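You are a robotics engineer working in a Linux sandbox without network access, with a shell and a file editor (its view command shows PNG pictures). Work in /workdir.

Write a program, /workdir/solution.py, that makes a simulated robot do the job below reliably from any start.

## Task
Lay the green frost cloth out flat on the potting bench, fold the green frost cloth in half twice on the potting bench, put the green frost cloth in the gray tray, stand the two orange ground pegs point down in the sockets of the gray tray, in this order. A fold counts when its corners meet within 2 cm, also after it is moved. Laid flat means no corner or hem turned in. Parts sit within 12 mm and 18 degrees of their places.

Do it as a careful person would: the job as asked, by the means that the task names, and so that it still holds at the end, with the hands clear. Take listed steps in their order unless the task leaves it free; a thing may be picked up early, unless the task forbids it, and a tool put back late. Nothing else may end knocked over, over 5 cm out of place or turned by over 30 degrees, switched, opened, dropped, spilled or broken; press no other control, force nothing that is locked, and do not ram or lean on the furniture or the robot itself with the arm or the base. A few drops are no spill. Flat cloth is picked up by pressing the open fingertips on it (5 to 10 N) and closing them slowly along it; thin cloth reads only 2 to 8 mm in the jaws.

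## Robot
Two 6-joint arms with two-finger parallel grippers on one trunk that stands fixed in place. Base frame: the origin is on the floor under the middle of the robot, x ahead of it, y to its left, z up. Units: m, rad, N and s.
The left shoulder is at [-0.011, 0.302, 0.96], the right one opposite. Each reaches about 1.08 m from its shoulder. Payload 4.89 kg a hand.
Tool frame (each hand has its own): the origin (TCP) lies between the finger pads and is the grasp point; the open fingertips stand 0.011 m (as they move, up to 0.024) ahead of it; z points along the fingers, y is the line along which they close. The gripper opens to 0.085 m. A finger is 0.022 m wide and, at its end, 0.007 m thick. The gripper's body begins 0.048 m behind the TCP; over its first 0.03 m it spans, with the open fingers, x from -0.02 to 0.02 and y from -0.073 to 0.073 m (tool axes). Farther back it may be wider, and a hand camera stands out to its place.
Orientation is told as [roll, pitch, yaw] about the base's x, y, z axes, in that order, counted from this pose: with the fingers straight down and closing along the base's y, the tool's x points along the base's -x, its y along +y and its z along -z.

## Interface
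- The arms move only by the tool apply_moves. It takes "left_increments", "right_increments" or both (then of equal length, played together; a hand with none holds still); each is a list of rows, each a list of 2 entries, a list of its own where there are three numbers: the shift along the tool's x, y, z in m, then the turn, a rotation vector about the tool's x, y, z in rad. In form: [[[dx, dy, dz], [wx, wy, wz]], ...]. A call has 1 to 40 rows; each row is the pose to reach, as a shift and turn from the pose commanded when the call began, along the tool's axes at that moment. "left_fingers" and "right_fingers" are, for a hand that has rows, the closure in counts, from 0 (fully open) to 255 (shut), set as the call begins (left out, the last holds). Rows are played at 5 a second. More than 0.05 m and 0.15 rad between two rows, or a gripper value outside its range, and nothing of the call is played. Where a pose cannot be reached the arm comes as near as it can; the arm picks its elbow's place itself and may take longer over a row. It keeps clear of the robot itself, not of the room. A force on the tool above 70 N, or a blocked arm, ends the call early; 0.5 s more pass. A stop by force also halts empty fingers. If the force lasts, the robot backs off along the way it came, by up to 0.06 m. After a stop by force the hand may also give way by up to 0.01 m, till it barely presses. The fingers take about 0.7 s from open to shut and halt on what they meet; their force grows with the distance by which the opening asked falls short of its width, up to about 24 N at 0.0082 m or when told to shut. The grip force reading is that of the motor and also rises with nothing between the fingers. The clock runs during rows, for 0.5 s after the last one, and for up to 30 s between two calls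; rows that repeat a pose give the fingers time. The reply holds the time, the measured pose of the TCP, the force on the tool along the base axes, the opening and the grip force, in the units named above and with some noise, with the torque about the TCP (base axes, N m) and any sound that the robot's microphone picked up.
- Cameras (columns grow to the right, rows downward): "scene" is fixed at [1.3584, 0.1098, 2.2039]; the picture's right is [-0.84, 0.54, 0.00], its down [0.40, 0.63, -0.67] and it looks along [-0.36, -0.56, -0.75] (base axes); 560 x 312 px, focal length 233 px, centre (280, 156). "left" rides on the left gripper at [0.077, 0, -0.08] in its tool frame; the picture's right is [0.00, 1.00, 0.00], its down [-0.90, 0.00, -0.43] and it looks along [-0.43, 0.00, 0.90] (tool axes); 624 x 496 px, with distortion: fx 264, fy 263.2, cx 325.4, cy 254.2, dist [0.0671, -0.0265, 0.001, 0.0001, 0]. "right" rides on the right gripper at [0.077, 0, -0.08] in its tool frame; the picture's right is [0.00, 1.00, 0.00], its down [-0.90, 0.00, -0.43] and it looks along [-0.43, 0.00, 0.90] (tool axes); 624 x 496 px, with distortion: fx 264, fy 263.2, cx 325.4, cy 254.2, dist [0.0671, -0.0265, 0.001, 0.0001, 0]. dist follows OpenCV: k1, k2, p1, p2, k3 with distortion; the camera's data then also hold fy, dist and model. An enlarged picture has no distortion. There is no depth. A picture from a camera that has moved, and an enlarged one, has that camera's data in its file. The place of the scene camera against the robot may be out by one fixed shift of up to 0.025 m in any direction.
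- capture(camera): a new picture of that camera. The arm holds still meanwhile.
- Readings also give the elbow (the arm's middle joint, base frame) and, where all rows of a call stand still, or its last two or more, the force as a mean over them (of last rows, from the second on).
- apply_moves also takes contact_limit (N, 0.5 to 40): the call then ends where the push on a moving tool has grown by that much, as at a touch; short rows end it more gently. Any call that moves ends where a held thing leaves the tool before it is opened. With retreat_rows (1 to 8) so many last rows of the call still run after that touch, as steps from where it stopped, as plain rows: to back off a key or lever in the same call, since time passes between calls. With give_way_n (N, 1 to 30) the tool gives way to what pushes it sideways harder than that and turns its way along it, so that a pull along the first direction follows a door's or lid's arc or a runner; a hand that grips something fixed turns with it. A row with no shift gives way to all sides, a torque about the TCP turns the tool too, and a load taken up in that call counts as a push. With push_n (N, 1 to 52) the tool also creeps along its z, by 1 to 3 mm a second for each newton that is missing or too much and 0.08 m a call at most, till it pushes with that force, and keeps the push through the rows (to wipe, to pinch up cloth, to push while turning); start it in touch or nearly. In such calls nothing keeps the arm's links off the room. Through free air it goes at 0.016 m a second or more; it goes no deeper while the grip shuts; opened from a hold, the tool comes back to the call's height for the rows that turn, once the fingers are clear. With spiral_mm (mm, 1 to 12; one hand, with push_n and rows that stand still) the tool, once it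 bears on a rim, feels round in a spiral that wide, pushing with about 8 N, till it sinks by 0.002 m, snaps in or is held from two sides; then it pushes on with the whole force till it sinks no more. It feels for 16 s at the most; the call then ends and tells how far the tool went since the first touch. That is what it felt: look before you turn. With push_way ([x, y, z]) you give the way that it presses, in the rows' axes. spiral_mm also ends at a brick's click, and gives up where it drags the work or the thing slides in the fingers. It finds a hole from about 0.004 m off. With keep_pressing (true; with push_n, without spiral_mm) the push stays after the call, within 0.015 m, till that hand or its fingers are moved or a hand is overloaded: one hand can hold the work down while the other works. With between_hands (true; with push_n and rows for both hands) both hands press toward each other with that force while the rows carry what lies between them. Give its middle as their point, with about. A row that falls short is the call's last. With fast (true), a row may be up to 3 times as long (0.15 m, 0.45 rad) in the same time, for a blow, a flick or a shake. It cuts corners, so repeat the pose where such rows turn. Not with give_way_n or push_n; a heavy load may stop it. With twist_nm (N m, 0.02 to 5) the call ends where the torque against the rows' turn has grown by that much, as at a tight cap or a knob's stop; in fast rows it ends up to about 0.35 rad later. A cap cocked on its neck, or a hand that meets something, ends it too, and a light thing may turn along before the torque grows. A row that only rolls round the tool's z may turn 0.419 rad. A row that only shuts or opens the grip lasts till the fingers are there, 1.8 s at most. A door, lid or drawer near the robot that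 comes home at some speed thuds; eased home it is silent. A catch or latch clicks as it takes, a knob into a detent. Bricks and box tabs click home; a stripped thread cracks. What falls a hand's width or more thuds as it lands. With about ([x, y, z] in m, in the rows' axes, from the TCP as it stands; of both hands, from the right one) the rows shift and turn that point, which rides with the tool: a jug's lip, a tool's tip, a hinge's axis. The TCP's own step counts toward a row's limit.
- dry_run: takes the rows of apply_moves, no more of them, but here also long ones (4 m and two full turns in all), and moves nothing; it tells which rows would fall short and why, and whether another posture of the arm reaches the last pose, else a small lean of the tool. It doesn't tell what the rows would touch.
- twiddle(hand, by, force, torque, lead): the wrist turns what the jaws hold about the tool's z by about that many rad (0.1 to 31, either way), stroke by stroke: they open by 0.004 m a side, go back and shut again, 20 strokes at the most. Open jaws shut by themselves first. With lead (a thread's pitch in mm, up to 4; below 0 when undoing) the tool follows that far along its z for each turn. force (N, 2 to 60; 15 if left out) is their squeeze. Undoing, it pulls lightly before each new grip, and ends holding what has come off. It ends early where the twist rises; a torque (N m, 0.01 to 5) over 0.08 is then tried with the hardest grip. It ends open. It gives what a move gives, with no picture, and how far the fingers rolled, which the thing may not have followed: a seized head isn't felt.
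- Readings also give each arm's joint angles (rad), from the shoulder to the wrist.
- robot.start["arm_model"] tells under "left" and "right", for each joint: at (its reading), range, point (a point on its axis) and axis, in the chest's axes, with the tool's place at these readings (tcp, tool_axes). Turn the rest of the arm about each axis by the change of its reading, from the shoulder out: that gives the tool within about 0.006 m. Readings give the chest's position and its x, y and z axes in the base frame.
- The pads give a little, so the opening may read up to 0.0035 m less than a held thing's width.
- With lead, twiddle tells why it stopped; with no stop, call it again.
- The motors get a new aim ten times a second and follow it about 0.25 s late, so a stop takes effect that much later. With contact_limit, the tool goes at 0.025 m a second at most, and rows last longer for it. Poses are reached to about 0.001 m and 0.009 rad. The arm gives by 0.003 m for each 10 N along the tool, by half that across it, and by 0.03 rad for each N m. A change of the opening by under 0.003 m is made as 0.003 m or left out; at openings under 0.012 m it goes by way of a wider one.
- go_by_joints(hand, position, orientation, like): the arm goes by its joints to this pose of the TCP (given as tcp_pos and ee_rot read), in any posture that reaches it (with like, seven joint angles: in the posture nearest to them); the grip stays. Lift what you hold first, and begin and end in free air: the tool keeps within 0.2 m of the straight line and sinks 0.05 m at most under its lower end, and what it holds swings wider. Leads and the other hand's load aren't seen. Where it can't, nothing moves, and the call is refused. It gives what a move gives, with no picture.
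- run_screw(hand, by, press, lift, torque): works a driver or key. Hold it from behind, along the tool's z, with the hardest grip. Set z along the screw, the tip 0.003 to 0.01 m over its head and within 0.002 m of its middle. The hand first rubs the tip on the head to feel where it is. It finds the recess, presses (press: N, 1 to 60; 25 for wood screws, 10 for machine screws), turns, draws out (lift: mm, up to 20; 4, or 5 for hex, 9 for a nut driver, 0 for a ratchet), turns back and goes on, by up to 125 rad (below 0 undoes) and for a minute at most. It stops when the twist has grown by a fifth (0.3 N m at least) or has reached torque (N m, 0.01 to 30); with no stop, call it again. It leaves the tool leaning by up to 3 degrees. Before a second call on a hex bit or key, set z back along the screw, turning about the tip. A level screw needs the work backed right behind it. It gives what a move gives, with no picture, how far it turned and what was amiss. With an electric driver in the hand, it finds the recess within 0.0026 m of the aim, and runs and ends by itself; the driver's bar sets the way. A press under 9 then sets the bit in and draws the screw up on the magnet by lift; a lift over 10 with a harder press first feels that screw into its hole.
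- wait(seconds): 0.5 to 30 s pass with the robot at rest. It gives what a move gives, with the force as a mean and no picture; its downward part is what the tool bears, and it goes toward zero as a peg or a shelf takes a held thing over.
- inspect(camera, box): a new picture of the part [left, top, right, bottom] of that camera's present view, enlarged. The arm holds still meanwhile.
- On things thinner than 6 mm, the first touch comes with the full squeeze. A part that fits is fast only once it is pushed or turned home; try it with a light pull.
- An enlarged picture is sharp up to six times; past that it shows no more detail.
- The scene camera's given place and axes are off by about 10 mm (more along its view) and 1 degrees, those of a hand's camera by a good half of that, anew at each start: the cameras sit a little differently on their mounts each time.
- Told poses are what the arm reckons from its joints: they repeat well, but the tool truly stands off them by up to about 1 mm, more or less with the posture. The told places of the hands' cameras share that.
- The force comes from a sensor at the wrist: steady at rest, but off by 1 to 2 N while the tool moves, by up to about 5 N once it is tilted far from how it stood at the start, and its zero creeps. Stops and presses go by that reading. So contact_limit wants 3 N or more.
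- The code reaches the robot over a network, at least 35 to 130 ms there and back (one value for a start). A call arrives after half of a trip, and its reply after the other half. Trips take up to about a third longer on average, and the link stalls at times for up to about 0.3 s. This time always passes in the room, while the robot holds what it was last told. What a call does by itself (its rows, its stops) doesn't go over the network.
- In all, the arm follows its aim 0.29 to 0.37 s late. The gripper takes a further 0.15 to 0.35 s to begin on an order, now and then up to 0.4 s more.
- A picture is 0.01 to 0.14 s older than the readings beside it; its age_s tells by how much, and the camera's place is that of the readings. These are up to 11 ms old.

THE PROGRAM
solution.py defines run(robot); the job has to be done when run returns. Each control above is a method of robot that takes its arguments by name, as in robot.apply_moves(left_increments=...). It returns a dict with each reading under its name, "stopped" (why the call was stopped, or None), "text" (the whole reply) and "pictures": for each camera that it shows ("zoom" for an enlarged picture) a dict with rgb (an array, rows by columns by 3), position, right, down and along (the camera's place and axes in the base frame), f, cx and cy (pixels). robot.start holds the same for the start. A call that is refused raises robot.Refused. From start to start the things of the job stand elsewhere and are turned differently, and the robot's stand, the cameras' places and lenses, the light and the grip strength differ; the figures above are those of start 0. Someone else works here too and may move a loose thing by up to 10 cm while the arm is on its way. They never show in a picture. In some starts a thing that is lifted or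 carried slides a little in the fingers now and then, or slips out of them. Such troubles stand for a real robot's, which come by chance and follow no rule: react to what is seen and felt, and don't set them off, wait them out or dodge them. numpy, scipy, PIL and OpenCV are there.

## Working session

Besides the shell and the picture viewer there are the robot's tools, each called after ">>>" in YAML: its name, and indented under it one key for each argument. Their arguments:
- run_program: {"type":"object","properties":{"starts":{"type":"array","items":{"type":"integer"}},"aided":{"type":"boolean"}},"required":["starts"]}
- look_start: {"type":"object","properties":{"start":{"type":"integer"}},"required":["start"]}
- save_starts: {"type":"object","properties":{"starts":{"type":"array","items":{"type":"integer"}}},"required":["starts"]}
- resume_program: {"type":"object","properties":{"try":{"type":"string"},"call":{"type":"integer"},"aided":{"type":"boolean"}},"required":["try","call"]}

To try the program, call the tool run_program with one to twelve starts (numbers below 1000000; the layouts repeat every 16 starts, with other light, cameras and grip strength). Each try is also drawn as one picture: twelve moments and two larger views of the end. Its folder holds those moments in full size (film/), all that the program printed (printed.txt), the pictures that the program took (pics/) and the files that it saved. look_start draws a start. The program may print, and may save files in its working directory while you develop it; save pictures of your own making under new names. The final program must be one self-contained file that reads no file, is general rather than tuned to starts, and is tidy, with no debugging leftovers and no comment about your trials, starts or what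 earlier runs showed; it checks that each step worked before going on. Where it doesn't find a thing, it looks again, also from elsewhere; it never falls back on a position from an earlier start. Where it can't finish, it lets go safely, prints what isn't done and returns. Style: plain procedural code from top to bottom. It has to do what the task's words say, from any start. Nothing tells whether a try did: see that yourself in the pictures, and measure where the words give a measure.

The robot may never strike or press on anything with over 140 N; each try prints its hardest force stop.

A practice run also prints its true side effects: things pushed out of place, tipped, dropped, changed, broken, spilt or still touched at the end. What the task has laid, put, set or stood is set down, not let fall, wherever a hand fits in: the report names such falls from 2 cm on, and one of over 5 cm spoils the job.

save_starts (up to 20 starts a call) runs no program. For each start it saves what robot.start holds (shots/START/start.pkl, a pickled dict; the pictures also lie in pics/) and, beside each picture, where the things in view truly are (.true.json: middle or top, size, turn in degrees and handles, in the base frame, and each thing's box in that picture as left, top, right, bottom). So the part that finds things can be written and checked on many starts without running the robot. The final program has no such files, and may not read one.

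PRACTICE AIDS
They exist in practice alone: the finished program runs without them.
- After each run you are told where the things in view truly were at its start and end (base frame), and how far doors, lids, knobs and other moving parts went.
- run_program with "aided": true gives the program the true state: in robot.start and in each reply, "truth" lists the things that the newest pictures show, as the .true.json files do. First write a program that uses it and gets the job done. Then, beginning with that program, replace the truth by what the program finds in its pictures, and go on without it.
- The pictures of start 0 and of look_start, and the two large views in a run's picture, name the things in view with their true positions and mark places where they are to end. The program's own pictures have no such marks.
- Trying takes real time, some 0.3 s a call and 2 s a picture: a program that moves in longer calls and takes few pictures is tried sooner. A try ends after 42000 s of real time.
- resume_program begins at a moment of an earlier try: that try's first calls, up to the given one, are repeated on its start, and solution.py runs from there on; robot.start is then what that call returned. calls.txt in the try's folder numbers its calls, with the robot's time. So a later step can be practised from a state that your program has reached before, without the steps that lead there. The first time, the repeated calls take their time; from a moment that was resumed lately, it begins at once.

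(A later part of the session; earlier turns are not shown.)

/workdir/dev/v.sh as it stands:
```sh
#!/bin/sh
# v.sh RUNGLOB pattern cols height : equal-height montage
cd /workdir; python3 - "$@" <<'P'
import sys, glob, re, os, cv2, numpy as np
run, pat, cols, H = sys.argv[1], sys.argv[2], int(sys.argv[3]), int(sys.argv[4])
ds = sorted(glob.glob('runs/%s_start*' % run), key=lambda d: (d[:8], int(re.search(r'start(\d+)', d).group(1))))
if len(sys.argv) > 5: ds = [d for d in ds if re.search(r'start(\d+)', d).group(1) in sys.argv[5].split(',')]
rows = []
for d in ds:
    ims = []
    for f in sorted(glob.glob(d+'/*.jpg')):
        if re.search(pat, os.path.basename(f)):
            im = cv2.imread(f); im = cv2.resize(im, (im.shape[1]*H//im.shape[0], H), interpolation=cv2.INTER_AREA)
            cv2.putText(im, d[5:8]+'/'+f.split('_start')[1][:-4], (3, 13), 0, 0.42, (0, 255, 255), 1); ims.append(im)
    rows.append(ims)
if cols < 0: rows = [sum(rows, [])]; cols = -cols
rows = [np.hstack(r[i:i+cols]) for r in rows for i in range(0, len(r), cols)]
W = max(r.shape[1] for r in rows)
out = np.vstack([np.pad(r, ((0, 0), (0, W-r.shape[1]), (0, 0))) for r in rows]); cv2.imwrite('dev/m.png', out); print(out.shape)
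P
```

>>> run_program:
  starts: [1,2,5,8,11,0,9,14]
  aided: true

```text
start 1: the program ran to its end; ended at 298 s after 145 calls; force stops 0; side effects: none; picture: runs/034_start1/film.png
truly, at the start (base frame, m): green frost cloth middle [0.34, -0.665, 0.82], its own corners [[0.395, -0.575, 0.801], [0.279, -0.554, 0.814], [0.28, -0.793, 0.806], [0.451, -0.769, 0.801]], 28% lying open; potting bench top [1.04, -0.459, 0.8], turned -135.0 degrees; gray tray top [0.752, -0.399, 0.817], turned -135.0 degrees; orange ground peg middle [0.64, -0.19, 0.82], turned 135.0 degrees; orange ground peg middle [0.544, -0.286, 0.82], turned -45.0 degrees
truly, at the end (base frame, m): green frost cloth middle [0.39, -0.62, 0.823], its own corners [[0.409, -0.441, 0.804], [0.362, -0.565, 0.819], [0.435, -0.61, 0.803], [0.383, -0.586, 0.803]], 19% lying open; gray tray top [0.752, -0.399, 0.817], turned -135.0 degrees; orange ground peg middle [0.64, -0.19, 0.82], turned 135.0 degrees; orange ground peg middle [0.544, -0.286, 0.82], turned -45.0 degrees; frost kit board middle [0.716, -0.362, 0.806], turned -135.0 degrees; potting scoop middle [0.938, -0.187, 0.821], turned -143.0 degrees; gray tray middle [0.743, -0.389, 0.838], turned -135.0 degrees; ball of twine middle [0.981, -0.308, 0.835], turned -136.0 degrees
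truly, parts that move: small spray bottle trigger turns from 0 (shut) to 20 (open) degrees: -0 at the start, -0 to -0 on the way, -0 at the end

start 2: the program ran to its end; ended at 111 s after 55 calls; force stops 0; side effects: none; picture: runs/034_start2/film.png
truly, at the start (base frame, m): green frost cloth middle [0.59, -0.19, 0.827], its own corners [[0.567, -0.079, 0.801], [0.491, -0.189, 0.806], [0.673, -0.289, 0.801], [0.718, -0.173, 0.801]], 21% lying open; potting bench top [1.01, 0.41, 0.8], turned -90.0 degrees; gray tray top [0.764, 0.25, 0.817], turned -90.0 degrees; orange ground peg middle [0.537, 0.318, 0.82], turned 180.0 degrees; orange ground peg middle [0.537, 0.182, 0.82], turned 0.0 degrees; frost kit board middle [0.712, 0.25, 0.806], turned -90.0 degrees; gray tray middle [0.751, 0.25, 0.838], turned -90.0 degrees
truly, at the end (base frame, m): green frost cloth middle [0.714, -0.167, 0.801], its own corners [[0.523, 0.051, 0.807], [0.892, 0.058, 0.802], [0.899, -0.396, 0.801], [0.524, -0.385, 0.801]], 99% lying open; potting bench top [1.01, 0.41, 0.8], turned -90.0 degrees; gray tray top [0.764, 0.25, 0.817], turned -90.0 degrees; orange ground peg middle [0.537, 0.318, 0.82], turned 180.0 degrees; orange ground peg middle [0.537, 0.182, 0.82], turned 0.0 degrees; frost kit board middle [0.712, 0.25, 0.806], turned -90.0 degrees; gray tray middle [0.751, 0.25, 0.838], turned -90.0 degrees; potting scoop middle [0.749, 0.57, 0.821], turned -102.0 degrees
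truly, parts that move: small spray bottle trigger turns from 0 (shut) to 20 (open) degrees: -0 at the start, -0 to -0 on the way, -0 at the end

start 5: the program ran to its end; ended at 300 s after 147 calls; force stops 0; side effects: none; picture: runs/034_start5/film.png
truly, at the start (base frame, m): green frost cloth middle [0.781, -0.205, 0.826], its own corners [[0.776, -0.092, 0.801], [0.669, -0.17, 0.813], [0.824, -0.338, 0.801], [0.79, -0.154, 0.869]], 18% lying open; potting bench top [1.16, 0.36, 0.8], turned -90.0 degrees; gray tray top [0.914, 0.2, 0.817], turned -90.0 degrees; orange ground peg middle [0.687, 0.268, 0.82], turned 180.0 degrees; orange ground peg middle [0.687, 0.132, 0.82], turned 0.0 degrees; frost kit board middle [0.862, 0.2, 0.806], turned -90.0 degrees
truly, at the end (base frame, m): green frost cloth middle [0.68, -0.21, 0.8], its own corners [[0.622, -0.465, 0.804], [0.874, -0.346, 0.812], [0.689, 0.053, 0.801], [0.706, -0.1, 0.828]], 57% lying open; potting bench top [1.16, 0.36, 0.8], turned -90.0 degrees; gray tray top [0.914, 0.2, 0.817], turned -90.0 degrees; orange ground peg middle [0.687, 0.268, 0.82], turned 180.0 degrees; orange ground peg middle [0.687, 0.132, 0.82], turned 0.0 degrees; frost kit board middle [0.862, 0.2, 0.806], turned -90.0 degrees; gray tray middle [0.901, 0.2, 0.838], turned -90.0 degrees; potting scoop middle [0.923, 0.543, 0.821], turned -87.0 degrees
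truly, parts that move: small spray bottle trigger turns from 0 (shut) to 20 (open) degrees: -0 at the start, -0 to -0 on the way, -0 at the end

start 8: the program ran to its end; ended at 282 s after 136 calls; force stops 0; side effects: none; picture: runs/034_start8/film.png
truly, at the start (base frame, m): green frost cloth middle [0.63, -0.073, 0.824], its own corners [[0.604, 0.037, 0.801], [0.529, -0.065, 0.811], [0.716, -0.177, 0.801], [0.753, -0.036, 0.801]], 22% lying open; potting bench top [0.96, 0.46, 0.8], turned -90.0 degrees; gray tray top [0.714, 0.3, 0.817], turned -90.0 degrees; orange ground peg middle [0.487, 0.368, 0.82], turned 180.0 degrees; orange ground peg middle [0.487, 0.232, 0.82], turned 0.0 degrees; frost kit board middle [0.662, 0.3, 0.806], turned -90.0 degrees; gray tray middle [0.701, 0.3, 0.838], turned -90.0 degrees
truly, at the end (base frame, m): green frost cloth middle [0.656, -0.13, 0.801], its own corners [[0.473, 0.097, 0.801], [0.837, 0.078, 0.803], [0.84, -0.362, 0.803], [0.472, -0.334, 0.815]], 98% lying open; potting bench top [0.96, 0.46, 0.8], turned -90.0 degrees; gray tray top [0.714, 0.3, 0.817], turned -90.0 degrees; orange ground peg middle [0.487, 0.368, 0.82], turned 180.0 degrees; orange ground peg middle [0.487, 0.232, 0.82], turned 0.0 degrees; frost kit board middle [0.662, 0.3, 0.806], turned -90.0 degrees; gray tray middle [0.701, 0.3, 0.838], turned -90.0 degrees; potting scoop middle [0.702, 0.635, 0.821], turned -89.0 degrees
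truly, parts that move: small spray bottle trigger turns from 0 (shut) to 20 (open) degrees: -0 at the start, -0 to -0 on the way, -0 at the end

start 11: the program ran to its end; ended at 383 s after 179 calls; force stops 0; side effects: none; picture: runs/034_start11/film.png
truly, at the start (base frame, m): green frost cloth middle [0.374, -0.087, 0.828], its own corners [[0.309, 0.017, 0.801], [0.263, -0.108, 0.814], [0.476, -0.192, 0.801], [0.367, -0.023, 0.859]], 17% lying open; potting bench top [0.76, 0.46, 0.8], turned -90.0 degrees; gray tray top [0.514, 0.3, 0.817], turned -90.0 degrees; orange ground peg middle [0.287, 0.368, 0.82], turned 180.0 degrees; orange ground peg middle [0.287, 0.232, 0.82], turned 0.0 degrees; pouch top middle [0.819, 0.343, 0.927]; gray tray middle [0.501, 0.3, 0.838], turned -90.0 degrees; small spray bottle middle [0.57, -0.485, 0.912], turned 110.0 degrees; mycorrhizae pouch middle [0.759, 0.378, 0.854], turned -121.0 degrees; frost kit board middle [0.462, 0.3, 0.806], turned -90.0 degrees; ball of twine middle [0.612, 0.514, 0.835], turned -90.0 degrees; potting scoop middle [0.5, 0.57, 0.821], turned -80.0 degrees
truly, at the end (base frame, m): green frost cloth middle [0.441, -0.086, 0.804], its own corners [[0.228, 0.082, 0.805], [0.278, -0.239, 0.829], [0.617, -0.275, 0.803], [0.643, 0.075, 0.801]], 80% lying open; potting bench top [0.76, 0.46, 0.8], turned -90.0 degrees; gray tray top [0.514, 0.3, 0.817], turned -90.0 degrees; orange ground peg middle [0.287, 0.368, 0.82], turned 180.0 degrees; orange ground peg middle [0.287, 0.232, 0.82], turned 0.0 degrees; frost kit board middle [0.462, 0.3, 0.806], turned -90.0 degrees; potting scoop middle [0.5, 0.57, 0.821], turned -80.0 degrees; gray tray middle [0.501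, 0.3, 0.838], turned -90.0 degrees; ball of twine middle [0.612, 0.514, 0.835], turned -90.0 degrees
truly, parts that move: small spray bottle trigger turns from 0 (shut) to 20 (open) degrees: -0 at the start, -0 to -0 on the way, -0 at the end

start 0: the program ran to its end; ended at 382 s after 183 calls; force stops 0; side effects: none; picture: runs/034_start0/film.png
truly, at the start (base frame, m): green frost cloth middle [0.709, -0.462, 0.825], its own corners [[0.666, -0.348, 0.801], [0.603, -0.456, 0.816], [0.807, -0.57, 0.801], [0.782, -0.418, 0.804]], 20% lying open; potting bench top [1.11, 0.11, 0.8], turned -90.0 degrees; gray tray top [0.864, -0.05, 0.817], turned -90.0 degrees; orange ground peg middle [0.637, 0.018, 0.82], turned 180.0 degrees; orange ground peg middle [0.637, -0.118, 0.82], turned 0.0 degrees
truly, at the end (base frame, m): green frost cloth middle [0.784, -0.514, 0.81], its own corners [[0.832, -0.463, 0.801], [0.552, -0.414, 0.791], [0.874, -0.518, 0.801], [0.988, -0.679, 0.801]], 52% lying open; potting bench top [1.11, 0.11, 0.8], turned -90.0 degrees; gray tray top [0.864, -0.05, 0.817], turned -90.0 degrees; orange ground peg middle [0.637, 0.018, 0.82], turned 180.0 degrees; orange ground peg middle [0.637, -0.118, 0.82], turned 0.0 degrees; frost kit board middle [0.812, -0.05, 0.806], turned -90.0 degrees; gray tray middle [0.851, -0.05, 0.838], turned -90.0 degrees; potting scoop middle [0.864, 0.268, 0.821], turned -93.0 degrees
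truly, parts that move: small spray bottle trigger turns from 0 (shut) to 20 (open) degrees: -0 at the start, -0 to -0 on the way, -0 at the end

start 9: the program crashed; ended at 289 s after 136 calls; force stops 0; side effects: mister tipped; mister on the floor; frost cloth on the floor; mister was pushed out of place; mister was dropped, not set down; picture: runs/034_start9/film.png
truly, at the start (base frame, m): green frost cloth middle [0.403, -0.529, 0.823], its own corners [[0.45, -0.435, 0.801], [0.331, -0.432, 0.813], [0.396, -0.646, 0.805], [0.426, -0.566, 0.842]], 21% lying open; gray tray top [0.823, -0.328, 0.817], turned -135.0 degrees; orange ground peg middle [0.711, -0.119, 0.82], turned 135.0 degrees; orange ground peg middle [0.615, -0.216, 0.82], turned -45.0 degrees; small spray bottle middle [0.308, -0.923, 0.912], turned 65.0 degrees
truly, at the end (base frame, m): potting bench top [1.11, -0.389, 0.8], turned -135.0 degrees; gray tray top [0.823, -0.328, 0.817], turned -135.0 degrees; orange ground peg middle [0.711, -0.119, 0.82], turned 135.0 degrees; orange ground peg middle [0.615, -0.216, 0.82], turned -45.0 degrees; frost kit board middle [0.786, -0.291, 0.806], turned -135.0 degrees; potting scoop middle [1.019, -0.108, 0.821], turned -138.0 degrees; gray tray middle [0.814, -0.319, 0.838], turned -135.0 degrees; ball of twine middle [1.058, -0.23, 0.835], turned -112.0 degrees
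truly, parts that move: small spray bottle trigger turns from 0 (shut) to 20 (open) degrees: -0 at the start, -0 to -0 on the way, -0 at the end
Traceback (most recent call last):
  File "solution.py", line 825, in run
    boot(robot); D.t0 = S.now['time']; park_left(); lay_flat()
                                                    ~~~~~~~~^^
  File "solution.py", line 797, in lay_flat
    hems = whole_hems(line)
  File "solution.py", line 767, in whole_hems
    corners = [c for c in corners_of(line) if c.merit > -1.2 and c.place[0] > EDGE + 0.012]
                          ~~~~~~~~~~^^^^^^
  File "solution.py", line 234, in corners_of
    back, ahead = line - np.roll(line, 16, 0), np.roll(line, -16, 0) - line
                         ~~~~~~~^^^^^^^^^^^^^
numpy.exceptions.AxisError: axis 0 is out of bounds for array of dimension 0

start 14: the program ran to its end; ended at 329 s after 159 calls; force stops 0; side effects: none; picture: runs/034_start14/film.png
truly, at the start (base frame, m): green frost cloth middle [0.789, -0.185, 0.828], its own corners [[0.78, -0.066, 0.801], [0.687, -0.142, 0.816], [0.849, -0.288, 0.807], [0.803, -0.12, 0.839]], 16% lying open; potting bench top [1.11, 0.41, 0.8], turned -90.0 degrees; gray tray top [0.864, 0.25, 0.817], turned -90.0 degrees; orange ground peg middle [0.637, 0.318, 0.82], turned 180.0 degrees; orange ground peg middle [0.637, 0.182, 0.82], turned 0.0 degrees; frost kit board middle [0.812, 0.25, 0.806], turned -90.0 degrees; gray tray middle [0.851, 0.25, 0.838], turned -90.0 degrees
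truly, at the end (base frame, m): green frost cloth middle [0.732, -0.221, 0.804], its own corners [[0.609, 0.055, 0.814], [0.582, -0.298, 0.801], [0.975, -0.389, 0.801], [0.617, -0.374, 0.812]], 58% lying open; potting bench top [1.11, 0.41, 0.8], turned -90.0 degrees; gray tray top [0.864, 0.25, 0.817], turned -90.0 degrees; orange ground peg middle [0.637, 0.318, 0.82], turned -180.0 degrees; orange ground peg middle [0.637, 0.182, 0.82], turned 0.0 degrees; frost kit board middle [0.812, 0.25, 0.806], turned -90.0 degrees; potting scoop middle [0.847, 0.55, 0.821], turned -94.0 degrees; gray tray middle [0.851, 0.25, 0.838], turned -90.0 degrees
truly, parts that move: small spray bottle trigger turns from 0 (shut) to 20 (open) degrees: -0 at the start, -0 to -0 on the way, -0 at the end
```

```bash
cd /workdir; cat > dev/l.sh <<'E'
#!/bin/sh
# l.sh RUN starts... : compact logs
r=$1; shift; for s in "$@"; do echo == $s; grep -v -E "fix|frame" /workdir/runs/${r}_start$s/log.txt | sed -E 's/np.float64//g; s/array//g; s/, dtype=object//g; s/ +/ /g; s/out of reach, approached as far as the arm can//; s/, /,/g' | grep -v -E "${X:-^ZZ}" | cut -c1-${W:-150}; done
E
chmod +x dev/l.sh; X="over open|hang open| area" dev/l.sh 034 9 1 5 0; dev/v.sh 034 'over|hang' 12 170 9,1,5,0
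```

```text
== 9
 47 pinch right z 0.0246 F 0 3 0.0022 k3 40
 62 tail 0.155 (([-0.141,-0.308]),(-0.3)) k3 62
 78 tail 0.034 (([-0.215,-0.213]),(0.5)) k3 62
 87 pinch left z 0.0242 F 2 4 0.0019 k1 25
 100 span 0.529 True [(0.0019,'k1 25',0),(0.0022,'k3 55',0)]
 113 tips [(([ 0.007,-0.514]),(0.1))]
 124 pinch right z 0.0241 F 2 4 0.0015 k2 20
 134 span 0.420 True [(0.0019,'k1 24',-90),(0.0015,'k2 20',90)]
 174 pinch right z 0.0243 F -0 3 0.0015 k0 22
 204 pinch right z 0.0242 F 1 5 0.0022 k1 63
 219 tail 0.171 (([-0.156,-0.34 ]),(-2.7)) k3 116
 235 tail 0.011 (([-0.256,-0.215]),(0.4)) k3 119
 246 pinch left z 0.0245 F 1 4 0.0022 k1 38
 255 span 0.420 True [(0.0022,'k0 130',0),(0.0022,'k3 115',0)]
 266 SHORT {'right': (([-0.26,-0.61,0.14]),([ 0.02650632,-0.451 ,0.4014032 ,0. ,-0.29048473,0. ]))} ['right hand : row 1 (row 1: the arm would meet th
 266 tips []
== 1
 15 pinch right z 0.0226 F 1 4 0.0021 k3 24
 29 tail 0.068 (([-0.203,-0.246]),(0.2)) k3 23
 34 SHORT {'left': (([-0.2 ,-0.26,0.03]),([-0.1978091 ,-0.25984405,0.00787192,0.81196627,0.3 ,-0.07 ]))} ['left hand : row 2 (row 2: the arm would mee
 37 pinch left z 0.0291 F -1 -1 0.0 k1 46
 41 SHORT {'left': (([-0.19,-0.26,0.04]),([-0.19354547,-0.2641589 ,0.00787192,0.79290811,0.3 ,-0.07 ]))} ['left hand : row 1 (row 1: the arm would mee
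 44 pinch left z 0.0364 F 1 1 0.0 k1 55
 61 tail 0.056 (([-0.211,-0.237]),(-0.0)) k3 23
 68 pinch left z 0.0252 F 1 4 0.0017 k1 20
 82 span 0.599 True [(0.0017,'k1 19',0),(0.0021,'k3 24',0)]
 94 tips [(([-0.057,-0.547]),(-0.6))]
 105 pinch right z 0.0228 F 0 6 0.0017 k2 21
 117 span 0.461 True [(0.0017,'k1 19',-90),(0.0017,'k2 21',90)]
 120 SHORT {'left': (([-0.16,-0.24,0.33]),([-0.26575992,-0.24 ,0.045 ])),'right': (([-0.16,-0.69,0.33]),([-0.26575992,-0.68947037,0.045 ]))} ['left ha
 123 SHORT {'left': (([-0.16,-0.24,0.34]),([None,None,(0.4344)])),'right': (([-0.16,-0.69,0.36]),([None,None,(0.43000000000000005)]))} ['left hand : r
 141 pinch right z 0.0226 F 2 5 0.0021 k0 81
 154 tail 0.141 (([-0.17 ,-0.313]),(-3.0)) k0 100
 171 tail 0.022 (([-0.218,-0.2 ]),(0.5)) k0 100
 180 STOP stopped in row 3 (left hand): the held thing left the tool; the commanded pose is now the measured one
 180 pinch left z 0.0242 F 2 3 0.0 k2 43
 188 pinch left z 0.0229 F 2 4 0.0032 k2 18
 197 span 0.486 True [(0.0032,'k2 16',0),(0.0021,'k0 81',0)]
 200 SHORT {'left': (([-0.21,-0.2 ,0.25]),([-0.26575992,-0.2 ,0.045 ])),'right': (([-0.2 ,-0.67,0.26]),([-0.26575992,-0.6735716 ,0.045 ]))} ['left han
 204 SHORT {'right': (([-0.2 ,-0.67,0.26]),([None,None,(0.35930000000000006)]))} ['right hand : row 1 (row 1: the arm would meet the other arm; short 
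 206 tips []
 225 pinch right z 0.0228 F 3 5 0.0027 k3 109
 239 tail 0.200 None k1 167
 254 tail 0.173 (([-0.163,-0.349]),(0.3)) k1 166
 270 tail 0.082 (([-0.216,-0.274]),(0.8)) k1 167
 278 pinch left z 0.0257 F 1 4 0.0 k0 39
 286 pinch left z 0.0247 F 0 3 0.0 k0 43
== 5
 14 pinch right z 0.0241 F 3 5 0.002 k2 41
 30 tail 0.208 (([-0.116,-0.355]),(-1.0)) k2 165
 46 tail 0.048 (([-0.226,-0.239]),(-5.8)) k2 162
 54 pinch left z 0.0244 F 0 3 0.002 k0 11
 66 span 0.450 True [(0.0016,'k0 11',0),(0.0024,'k2 165',0)]
 76 tips [(([-0.028,-0.377]),(0.1))]
 88 pinch right z 0.0240 F -1 3 0.002 k1 24
 98 span 0.340 True [(0.0016,'k0 9',-90),(0.002,'k1 24',90)]
 130 pinch left z 0.0267 F 1 3 0.002 k3 30
 140 pinch right z 0.0238 F 0 3 0.0016 k2 25
 147 span 0.362 True [(0.002,'k3 34',90),(0.0016,'k2 28',90)]
 176 pinch right z 0.0250 F 1 4 0.0 k0 45
 184 pinch right z 0.0242 F 1 4 0.0 k0 36
 207 pinch right z 0.0251 F 2 5 0.002 k0 28
 224 tail 0.110 (([-0.154,-0.262]),(-0.8)) k0 28
 233 pinch left z 0.0243 F 1 4 0.0016 k2 24
 241 span 0.481 True [(0.0016,'k3 176',0),(0.002,'k0 28',0)]
 252 tips [(([-0.036,-0.55 ]),(-2.0))]
== 0
 44 pinch right z 0.0235 F 1 4 0.0024 k2 63
 59 tail 0.134 (([-0.217,-0.341]),(-6.2)) k2 95
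 76 tail 0.005 (([-0.293,-0.236]),(-5.3)) k2 95
 88 pinch left z 0.0264 F 1 3 0.0 k0 40
 89 SHORT {'left': (([-0.24,-0.31,0.12]),([-0.2684277 ,-0.29487983,0.11941706,-0.16921967,0.3 ,0. ]))} ['left hand : row 3 (row 3: the arm would meet 
 92 SHORT {'left': (([-0.24,-0.31,0.08]),([-0.23367357,-0.32431271,0.03168001,-2.90838977,-0.8 ,0.07 ]))} ['left hand : row 11 (row 11: the arm would 
 93 SHORT {'left': (([-0.24,-0.31,0.08]),([-0.23367357,-0.32431271,0.00168001,-2.90838977,-0.8 ,0.07 ]))} ['left hand : row 1 (row 1: the arm would me
 96 pinch left z 0.0780 F 0 1 0.0 k0 82
 98 SHORT {'left': (([-0.24,-0.31,0.08]),([-0.25,0.16,0.3 ,0. ,0. ,0. ]))} ['left hand : row 1 (row 1: the arm would meet the other arm; short by 0.01
 112 tail 0.123 (([-0.1 ,-0.236]),(0.5)) k2 96
 125 pinch left z 0.0267 F 1 3 0.002 k1 80
 134 span 0.414 True [(0.002,'k1 110',-180),(0.0024,'k2 97',0)]
 145 tips [(([-0.112,-0.175]),(-0.7)),(([-0.125,-0.624]),(-0.3))]
 150 SHORT {'right': (([-0.11,-0.18,0.13]),([-0.11157336,-0.17511631,0.125 ,2.39278941,0. ,0. ]))} ['right hand : row 20 (row 20: the arm would meet t
 152 SHORT {'right': (([-0.11,-0.18,0.13]),([-0.12231605,-0.18398328,0.03894122,2.40488727,0. ,0.07 ]))} ['right hand : row 1 (row 1: the arm would me
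 154 SHORT {'right': (([-0.11,-0.18,0.09]),([-0.12231605,-0.18398328,0.00894122,2.40488727,0. ,0.07 ]))} ['right hand : row 5 (row 5: the arm would me
 157 pinch right z 0.0941 F -0 -0 0.0 k0 109
 160 SHORT {'right': (([-0.11,-0.18,0.12]),([-0.12608702,-0.18890486,0.03894122,2.39108109,0. ,0.07 ]))} ['right hand : row 1 (row 1: the arm would me
 161 SHORT {'right': (([-0.12,-0.18,0.1 ]),([-0.12608702,-0.18890486,0.00894122,2.39108109,0. ,0.07 ]))} ['right hand : row 3 (row 3: the arm would me
 164 pinch right z 0.1021 F 0 0 0.0 k0 118
 169 SHORT {'left': (([-0.3 ,-0.2 ,0.18]),([-0.25,0.16,0.3 ,0. ,0. ,0. ]))} ['left hand : row 2 (row 2: the arm would meet the other arm; short by 0.0
 212 pinch right z 0.0249 F 0 3 0.002 k3 26
 230 tail 0.012 (([-0.193,-0.168]),(-3.2)) k3 27
 240 pinch left z 0.0265 F 1 3 0.0024 k1 62
 251 span 0.565 True [(0.0024,'k1 67',0),(0.002,'k3 26',0)]
 261 tips [(([-0.117,-0.552]),(1.4)),(([-0.08 ,-0.375]),(0.1))]
 271 moved [([0.,0.]),([0.004,0.004])]
 281 pinch right z 0.0234 F 1 4 0.0017 k0 23
 292 span 0.299 True [(0.0024,'k1 56',-90),(0.0017,'k0 25',90)]
 318 pinch right z 0.0234 F 0 4 0.0024 k3 38
 332 tail 0.045 (([-0.273,-0.271]),(0.7)) k3 38
 350 tail 0.039 (([-0.281,-0.27 ]),(0.3)) k3 39
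 369 tail 0.200 None k3 36
(850, 2692, 3)
```

View /workdir/dev/m.png

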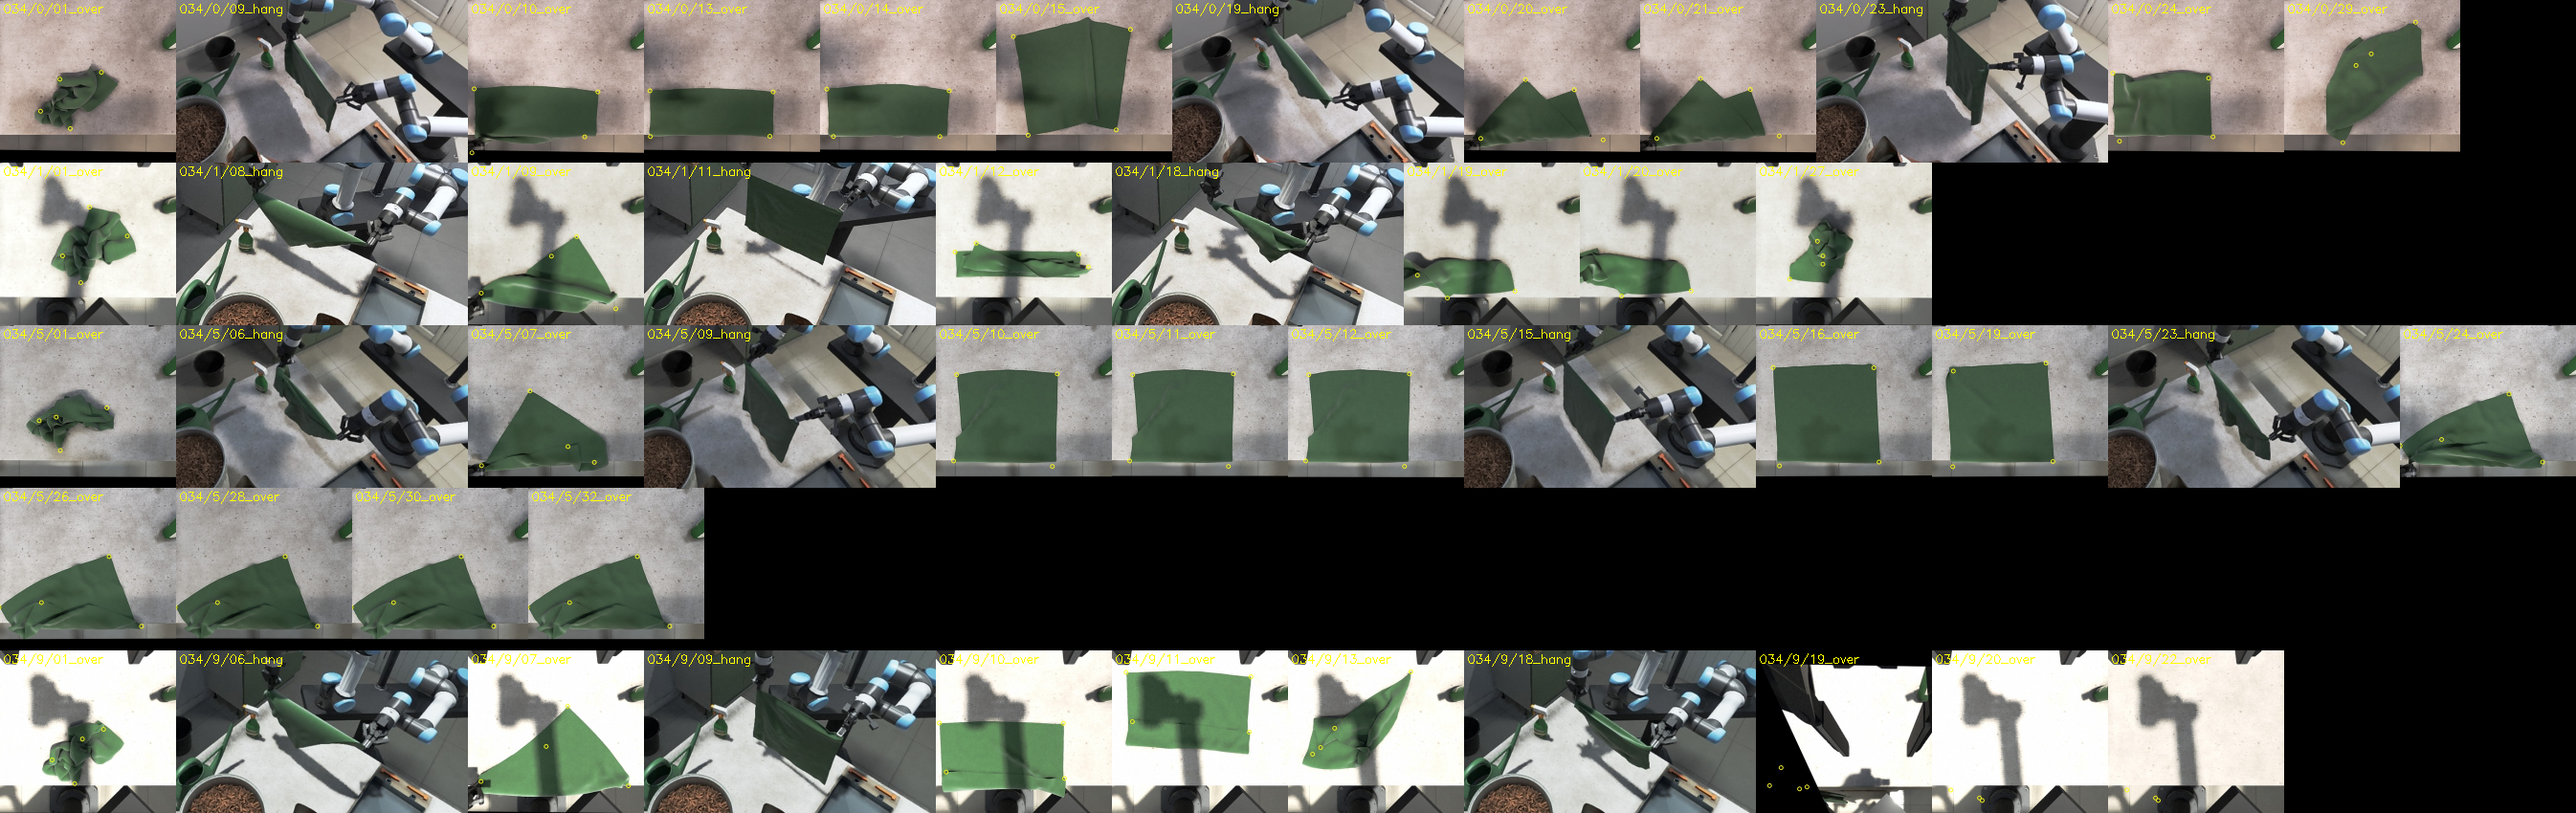

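```bash
cd /workdir
X="over open|hang open|SHORT" W=175 dev/l.sh 034 8 11 14 | grep -v -E "tail|tips|moved"; dev/v.sh 034 'over|hang' 12 170 8,11,14
```

```text
== 8
 4 area 0.211 hems 0 [([-0.044,-0.539],-0.5),([0.037,-0.34],-0.6)]
 13 pinch right z 0.0239 F 2 5 0.0015 k2 70
 36 pinch left z 0.0241 F 1 4 0.0025 k0 49
 45 span 0.492 True [(0.0025,'k0 61',0),(0.0015,'k2 91',0)]
 67 pinch right z 0.0235 F 0 4 0.0012 k1 14
 75 span 0.282 True [(0.0019,'k0 57',-90),(0.0012,'k1 13',90)]
 91 area 0.684 hems 0 [([0.128,-0.493],0.2),([0.075,-0.226],-2.4),([-0.287,-0.527],-0.8)]
 101 pinch right z 0.0239 F 2 4 0.0015 k2 23
 124 pinch left z 0.0243 F 2 4 0.0025 k0 77
 133 STOP stopped in row 22 (right hand): the held thing left the tool; the commanded pose is now the measured one
 133 span 0.520 False [(0.0025,'k0 151',0),(0.0,'k0 522',0)]
 150 area 0.248 hems 0 [([-0.067,-0.343],-1.2),([-0.016,-0.118],-2.1),([-0.311,-0.166],-0.6)]
 160 STOP stopped in row 3 (right hand): the held thing left the tool; the commanded pose is now the measured one
 160 pinch right z 0.0241 F 2 5 0.0 k2 26
 168 pinch right z 0.0224 F 2 5 0.0025 k2 10
 207 pinch left z 0.0240 F 2 5 0.0015 k0 25
 217 span 0.547 True [(0.0015,'k0 26',0),(0.0025,'k2 9',0)]
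 247 pinch right z 0.0238 F 1 5 0.0025 k3 12
 255 span 0.394 True [(0.0015,'k0 26',-90),(0.0025,'k3 11',90)]
 272 area 1.002 hems 1 [([0.107,-0.681],-0.5),([0.122,-0.228],0.4),([-0.242,-0.202],-1.4),([-0.26,-0.641],-1.1)]
 282 area 0.988 hems 4 [([0.123,-0.668],0.1),([0.125,-0.227],-0.6),([-0.241,-0.208],-1.1),([-0.244,-0.64],-0.9)]
== 11
 4 area 0.172 hems 0 [([-0.102,-0.532],0.5),([-0.037,-0.49],-0.1),([-0.058,-0.345],-1.3),([-0.068,-0.31],-0.4),([-0.209,-0.282],-1.9),([-0.232,-0.278],-1.9),([-0.171,-0.422],-
 14 pinch right z 0.0223 F 1 5 0.0019 k2 61
 38 pinch left z 0.0217 F 1 5 0.0022 k0 70
 48 span 0.479 True [(0.0022,'k0 84',0),(0.0019,'k2 86',0)]
 70 pinch right z 0.0220 F 1 5 0.0019 k3 24
 80 span 0.433 True [(0.0022,'k0 72',-90),(0.0019,'k3 24',90)]
 97 area 0.807 hems 0 [([0.091,-0.603],1.2),([-0.262,-0.203],0.0)]
 107 pinch right z 0.0220 F 0 5 0.0015 k2 22
 132 pinch left z 0.0220 F 1 6 0.0022 k0 31
 140 STOP stopped in row 21 (right hand): the held thing left the tool; the commanded pose is now the measured one
 140 span 0.592 False [(0.0022,'k0 30',0),(0.0,'k2 499',0)]
 159 area 0.243 hems 0 [([-0.007,-0.441],-1.1),([0.02,-0.177],-0.6),([-0.025,-0.111],-1.0),([-0.289,-0.19],-0.5),([-0.276,-0.228],-0.8)]
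 174 pinch right z 0.0234 F 1 3 0.0033 k1 35
 196 pinch left z 0.0222 F 1 5 0.003 k3 26
 205 span 0.522 True [(0.003,'k3 25',0),(0.0037,'k1 35',0)]
 227 pinch right z 0.0223 F 1 4 0.0011 k2 26
 235 span 0.343 True [(0.003,'k3 26',-90),(0.0011,'k2 26',90)]
 252 area 0.901 hems 1 [([0.137,-0.543],0.5),([0.115,-0.171],0.6),([-0.263,-0.585],0.0)]
 262 area 0.895 hems 0 [([0.17,-0.594],-0.3),([0.195,-0.263],0.7),([0.129,-0.223],-0.2),([-0.219,-0.209],-2.7),([-0.241,-0.572],0.1)]
 274 area 0.892 hems 0 [([0.17,-0.593],0.5),([0.194,-0.267],0.7),([0.128,-0.223],-0.2),([-0.219,-0.209],-2.5),([-0.241,-0.571],0.5)]
 284 STOP stopped in row 3 (right hand): the held thing left the tool; the commanded pose is now the measured one
 284 pinch right z 0.0257 F 3 7 0.0 k2 44
 293 pinch right z 0.0234 F 2 6 0.0015 k2 41
 318 pinch left z 0.0222 F 1 5 0.0 k0 37
 327 pinch left z 0.0203 F 1 5 0.0019 k0 24
 336 span 0.565 True [(0.0019,'k0 24',0),(0.0015,'k2 31',0)]
 359 pinch right z 0.0223 F -0 4 0.0015 k1 16
 367 span 0.294 True [(0.0019,'k0 23',-90),(0.0015,'k1 16',90)]
 383 area 0.809 hems 0 [([0.122,-0.579],0.1),([-0.275,-0.248],-2.7),([-0.266,-0.551],1.2)]
== 14
 33 area 0.159 hems 0 [([-0.03,-0.577],-1.8),([0.012,-0.389],-0.3),([-0.048,-0.37],-0.6),([-0.087,-0.299],-2.3),([-0.179,-0.387],-1.4)]
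 42 pinch right z 0.0236 F 2 4 0.0019 k3 61
 66 pinch left z 0.0241 F 2 4 0.0022 k1 64
 74 span 0.425 True [(0.0022,'k1 109',0),(0.0019,'k3 117',0)]
 105 pinch right z 0.0235 F 1 4 0.0015 k2 15
 116 span 0.264 True [(0.0022,'k1 72',-90),(0.0015,'k2 16',90)]
 133 area 0.569 hems 0 [([0.017,-0.514],0.2),([0.048,-0.251],-2.0),([-0.216,-0.198],-0.1),([-0.32,-0.25],-1.1),([-0.297,-0.506],-1.9)]
 142 pinch right z 0.0234 F 1 4 0.0019 k3 24
 166 pinch left z 0.0241 F 1 4 0.0019 k1 27
 176 span 0.587 True [(0.0019,'k1 28',0),(0.0019,'k3 24',0)]
 208 pinch right z 0.0233 F 1 4 0.0015 k0 15
 217 span 0.341 True [(0.0015,'k1 27',-90),(0.0015,'k0 14',90)]
 234 area 0.906 hems 0 [([0.119,-0.569],-2.3),([0.101,-0.199],-0.4),([-0.294,-0.212],-0.6),([-0.299,-0.583],-0.3)]
 247 pinch right z 0.0241 F 1 4 0.0019 k2 18
 272 pinch left z 0.0241 F 1 4 0.0015 k0 22
 282 span 0.605 True [(0.0015,'k0 22',0),(0.0015,'k2 18',0)]
 303 pinch right z 0.0235 F 0 4 0.0019 k3 24
 312 span 0.426 True [(0.0015,'k0 22',-90),(0.0019,'k3 22',90)]
 329 area 0.566 hems 0 [([0.106,-0.639],-1.9),([-0.255,-0.191],-1.6),([-0.287,-0.545],-0.6)]
(1020, 2813, 3)
```

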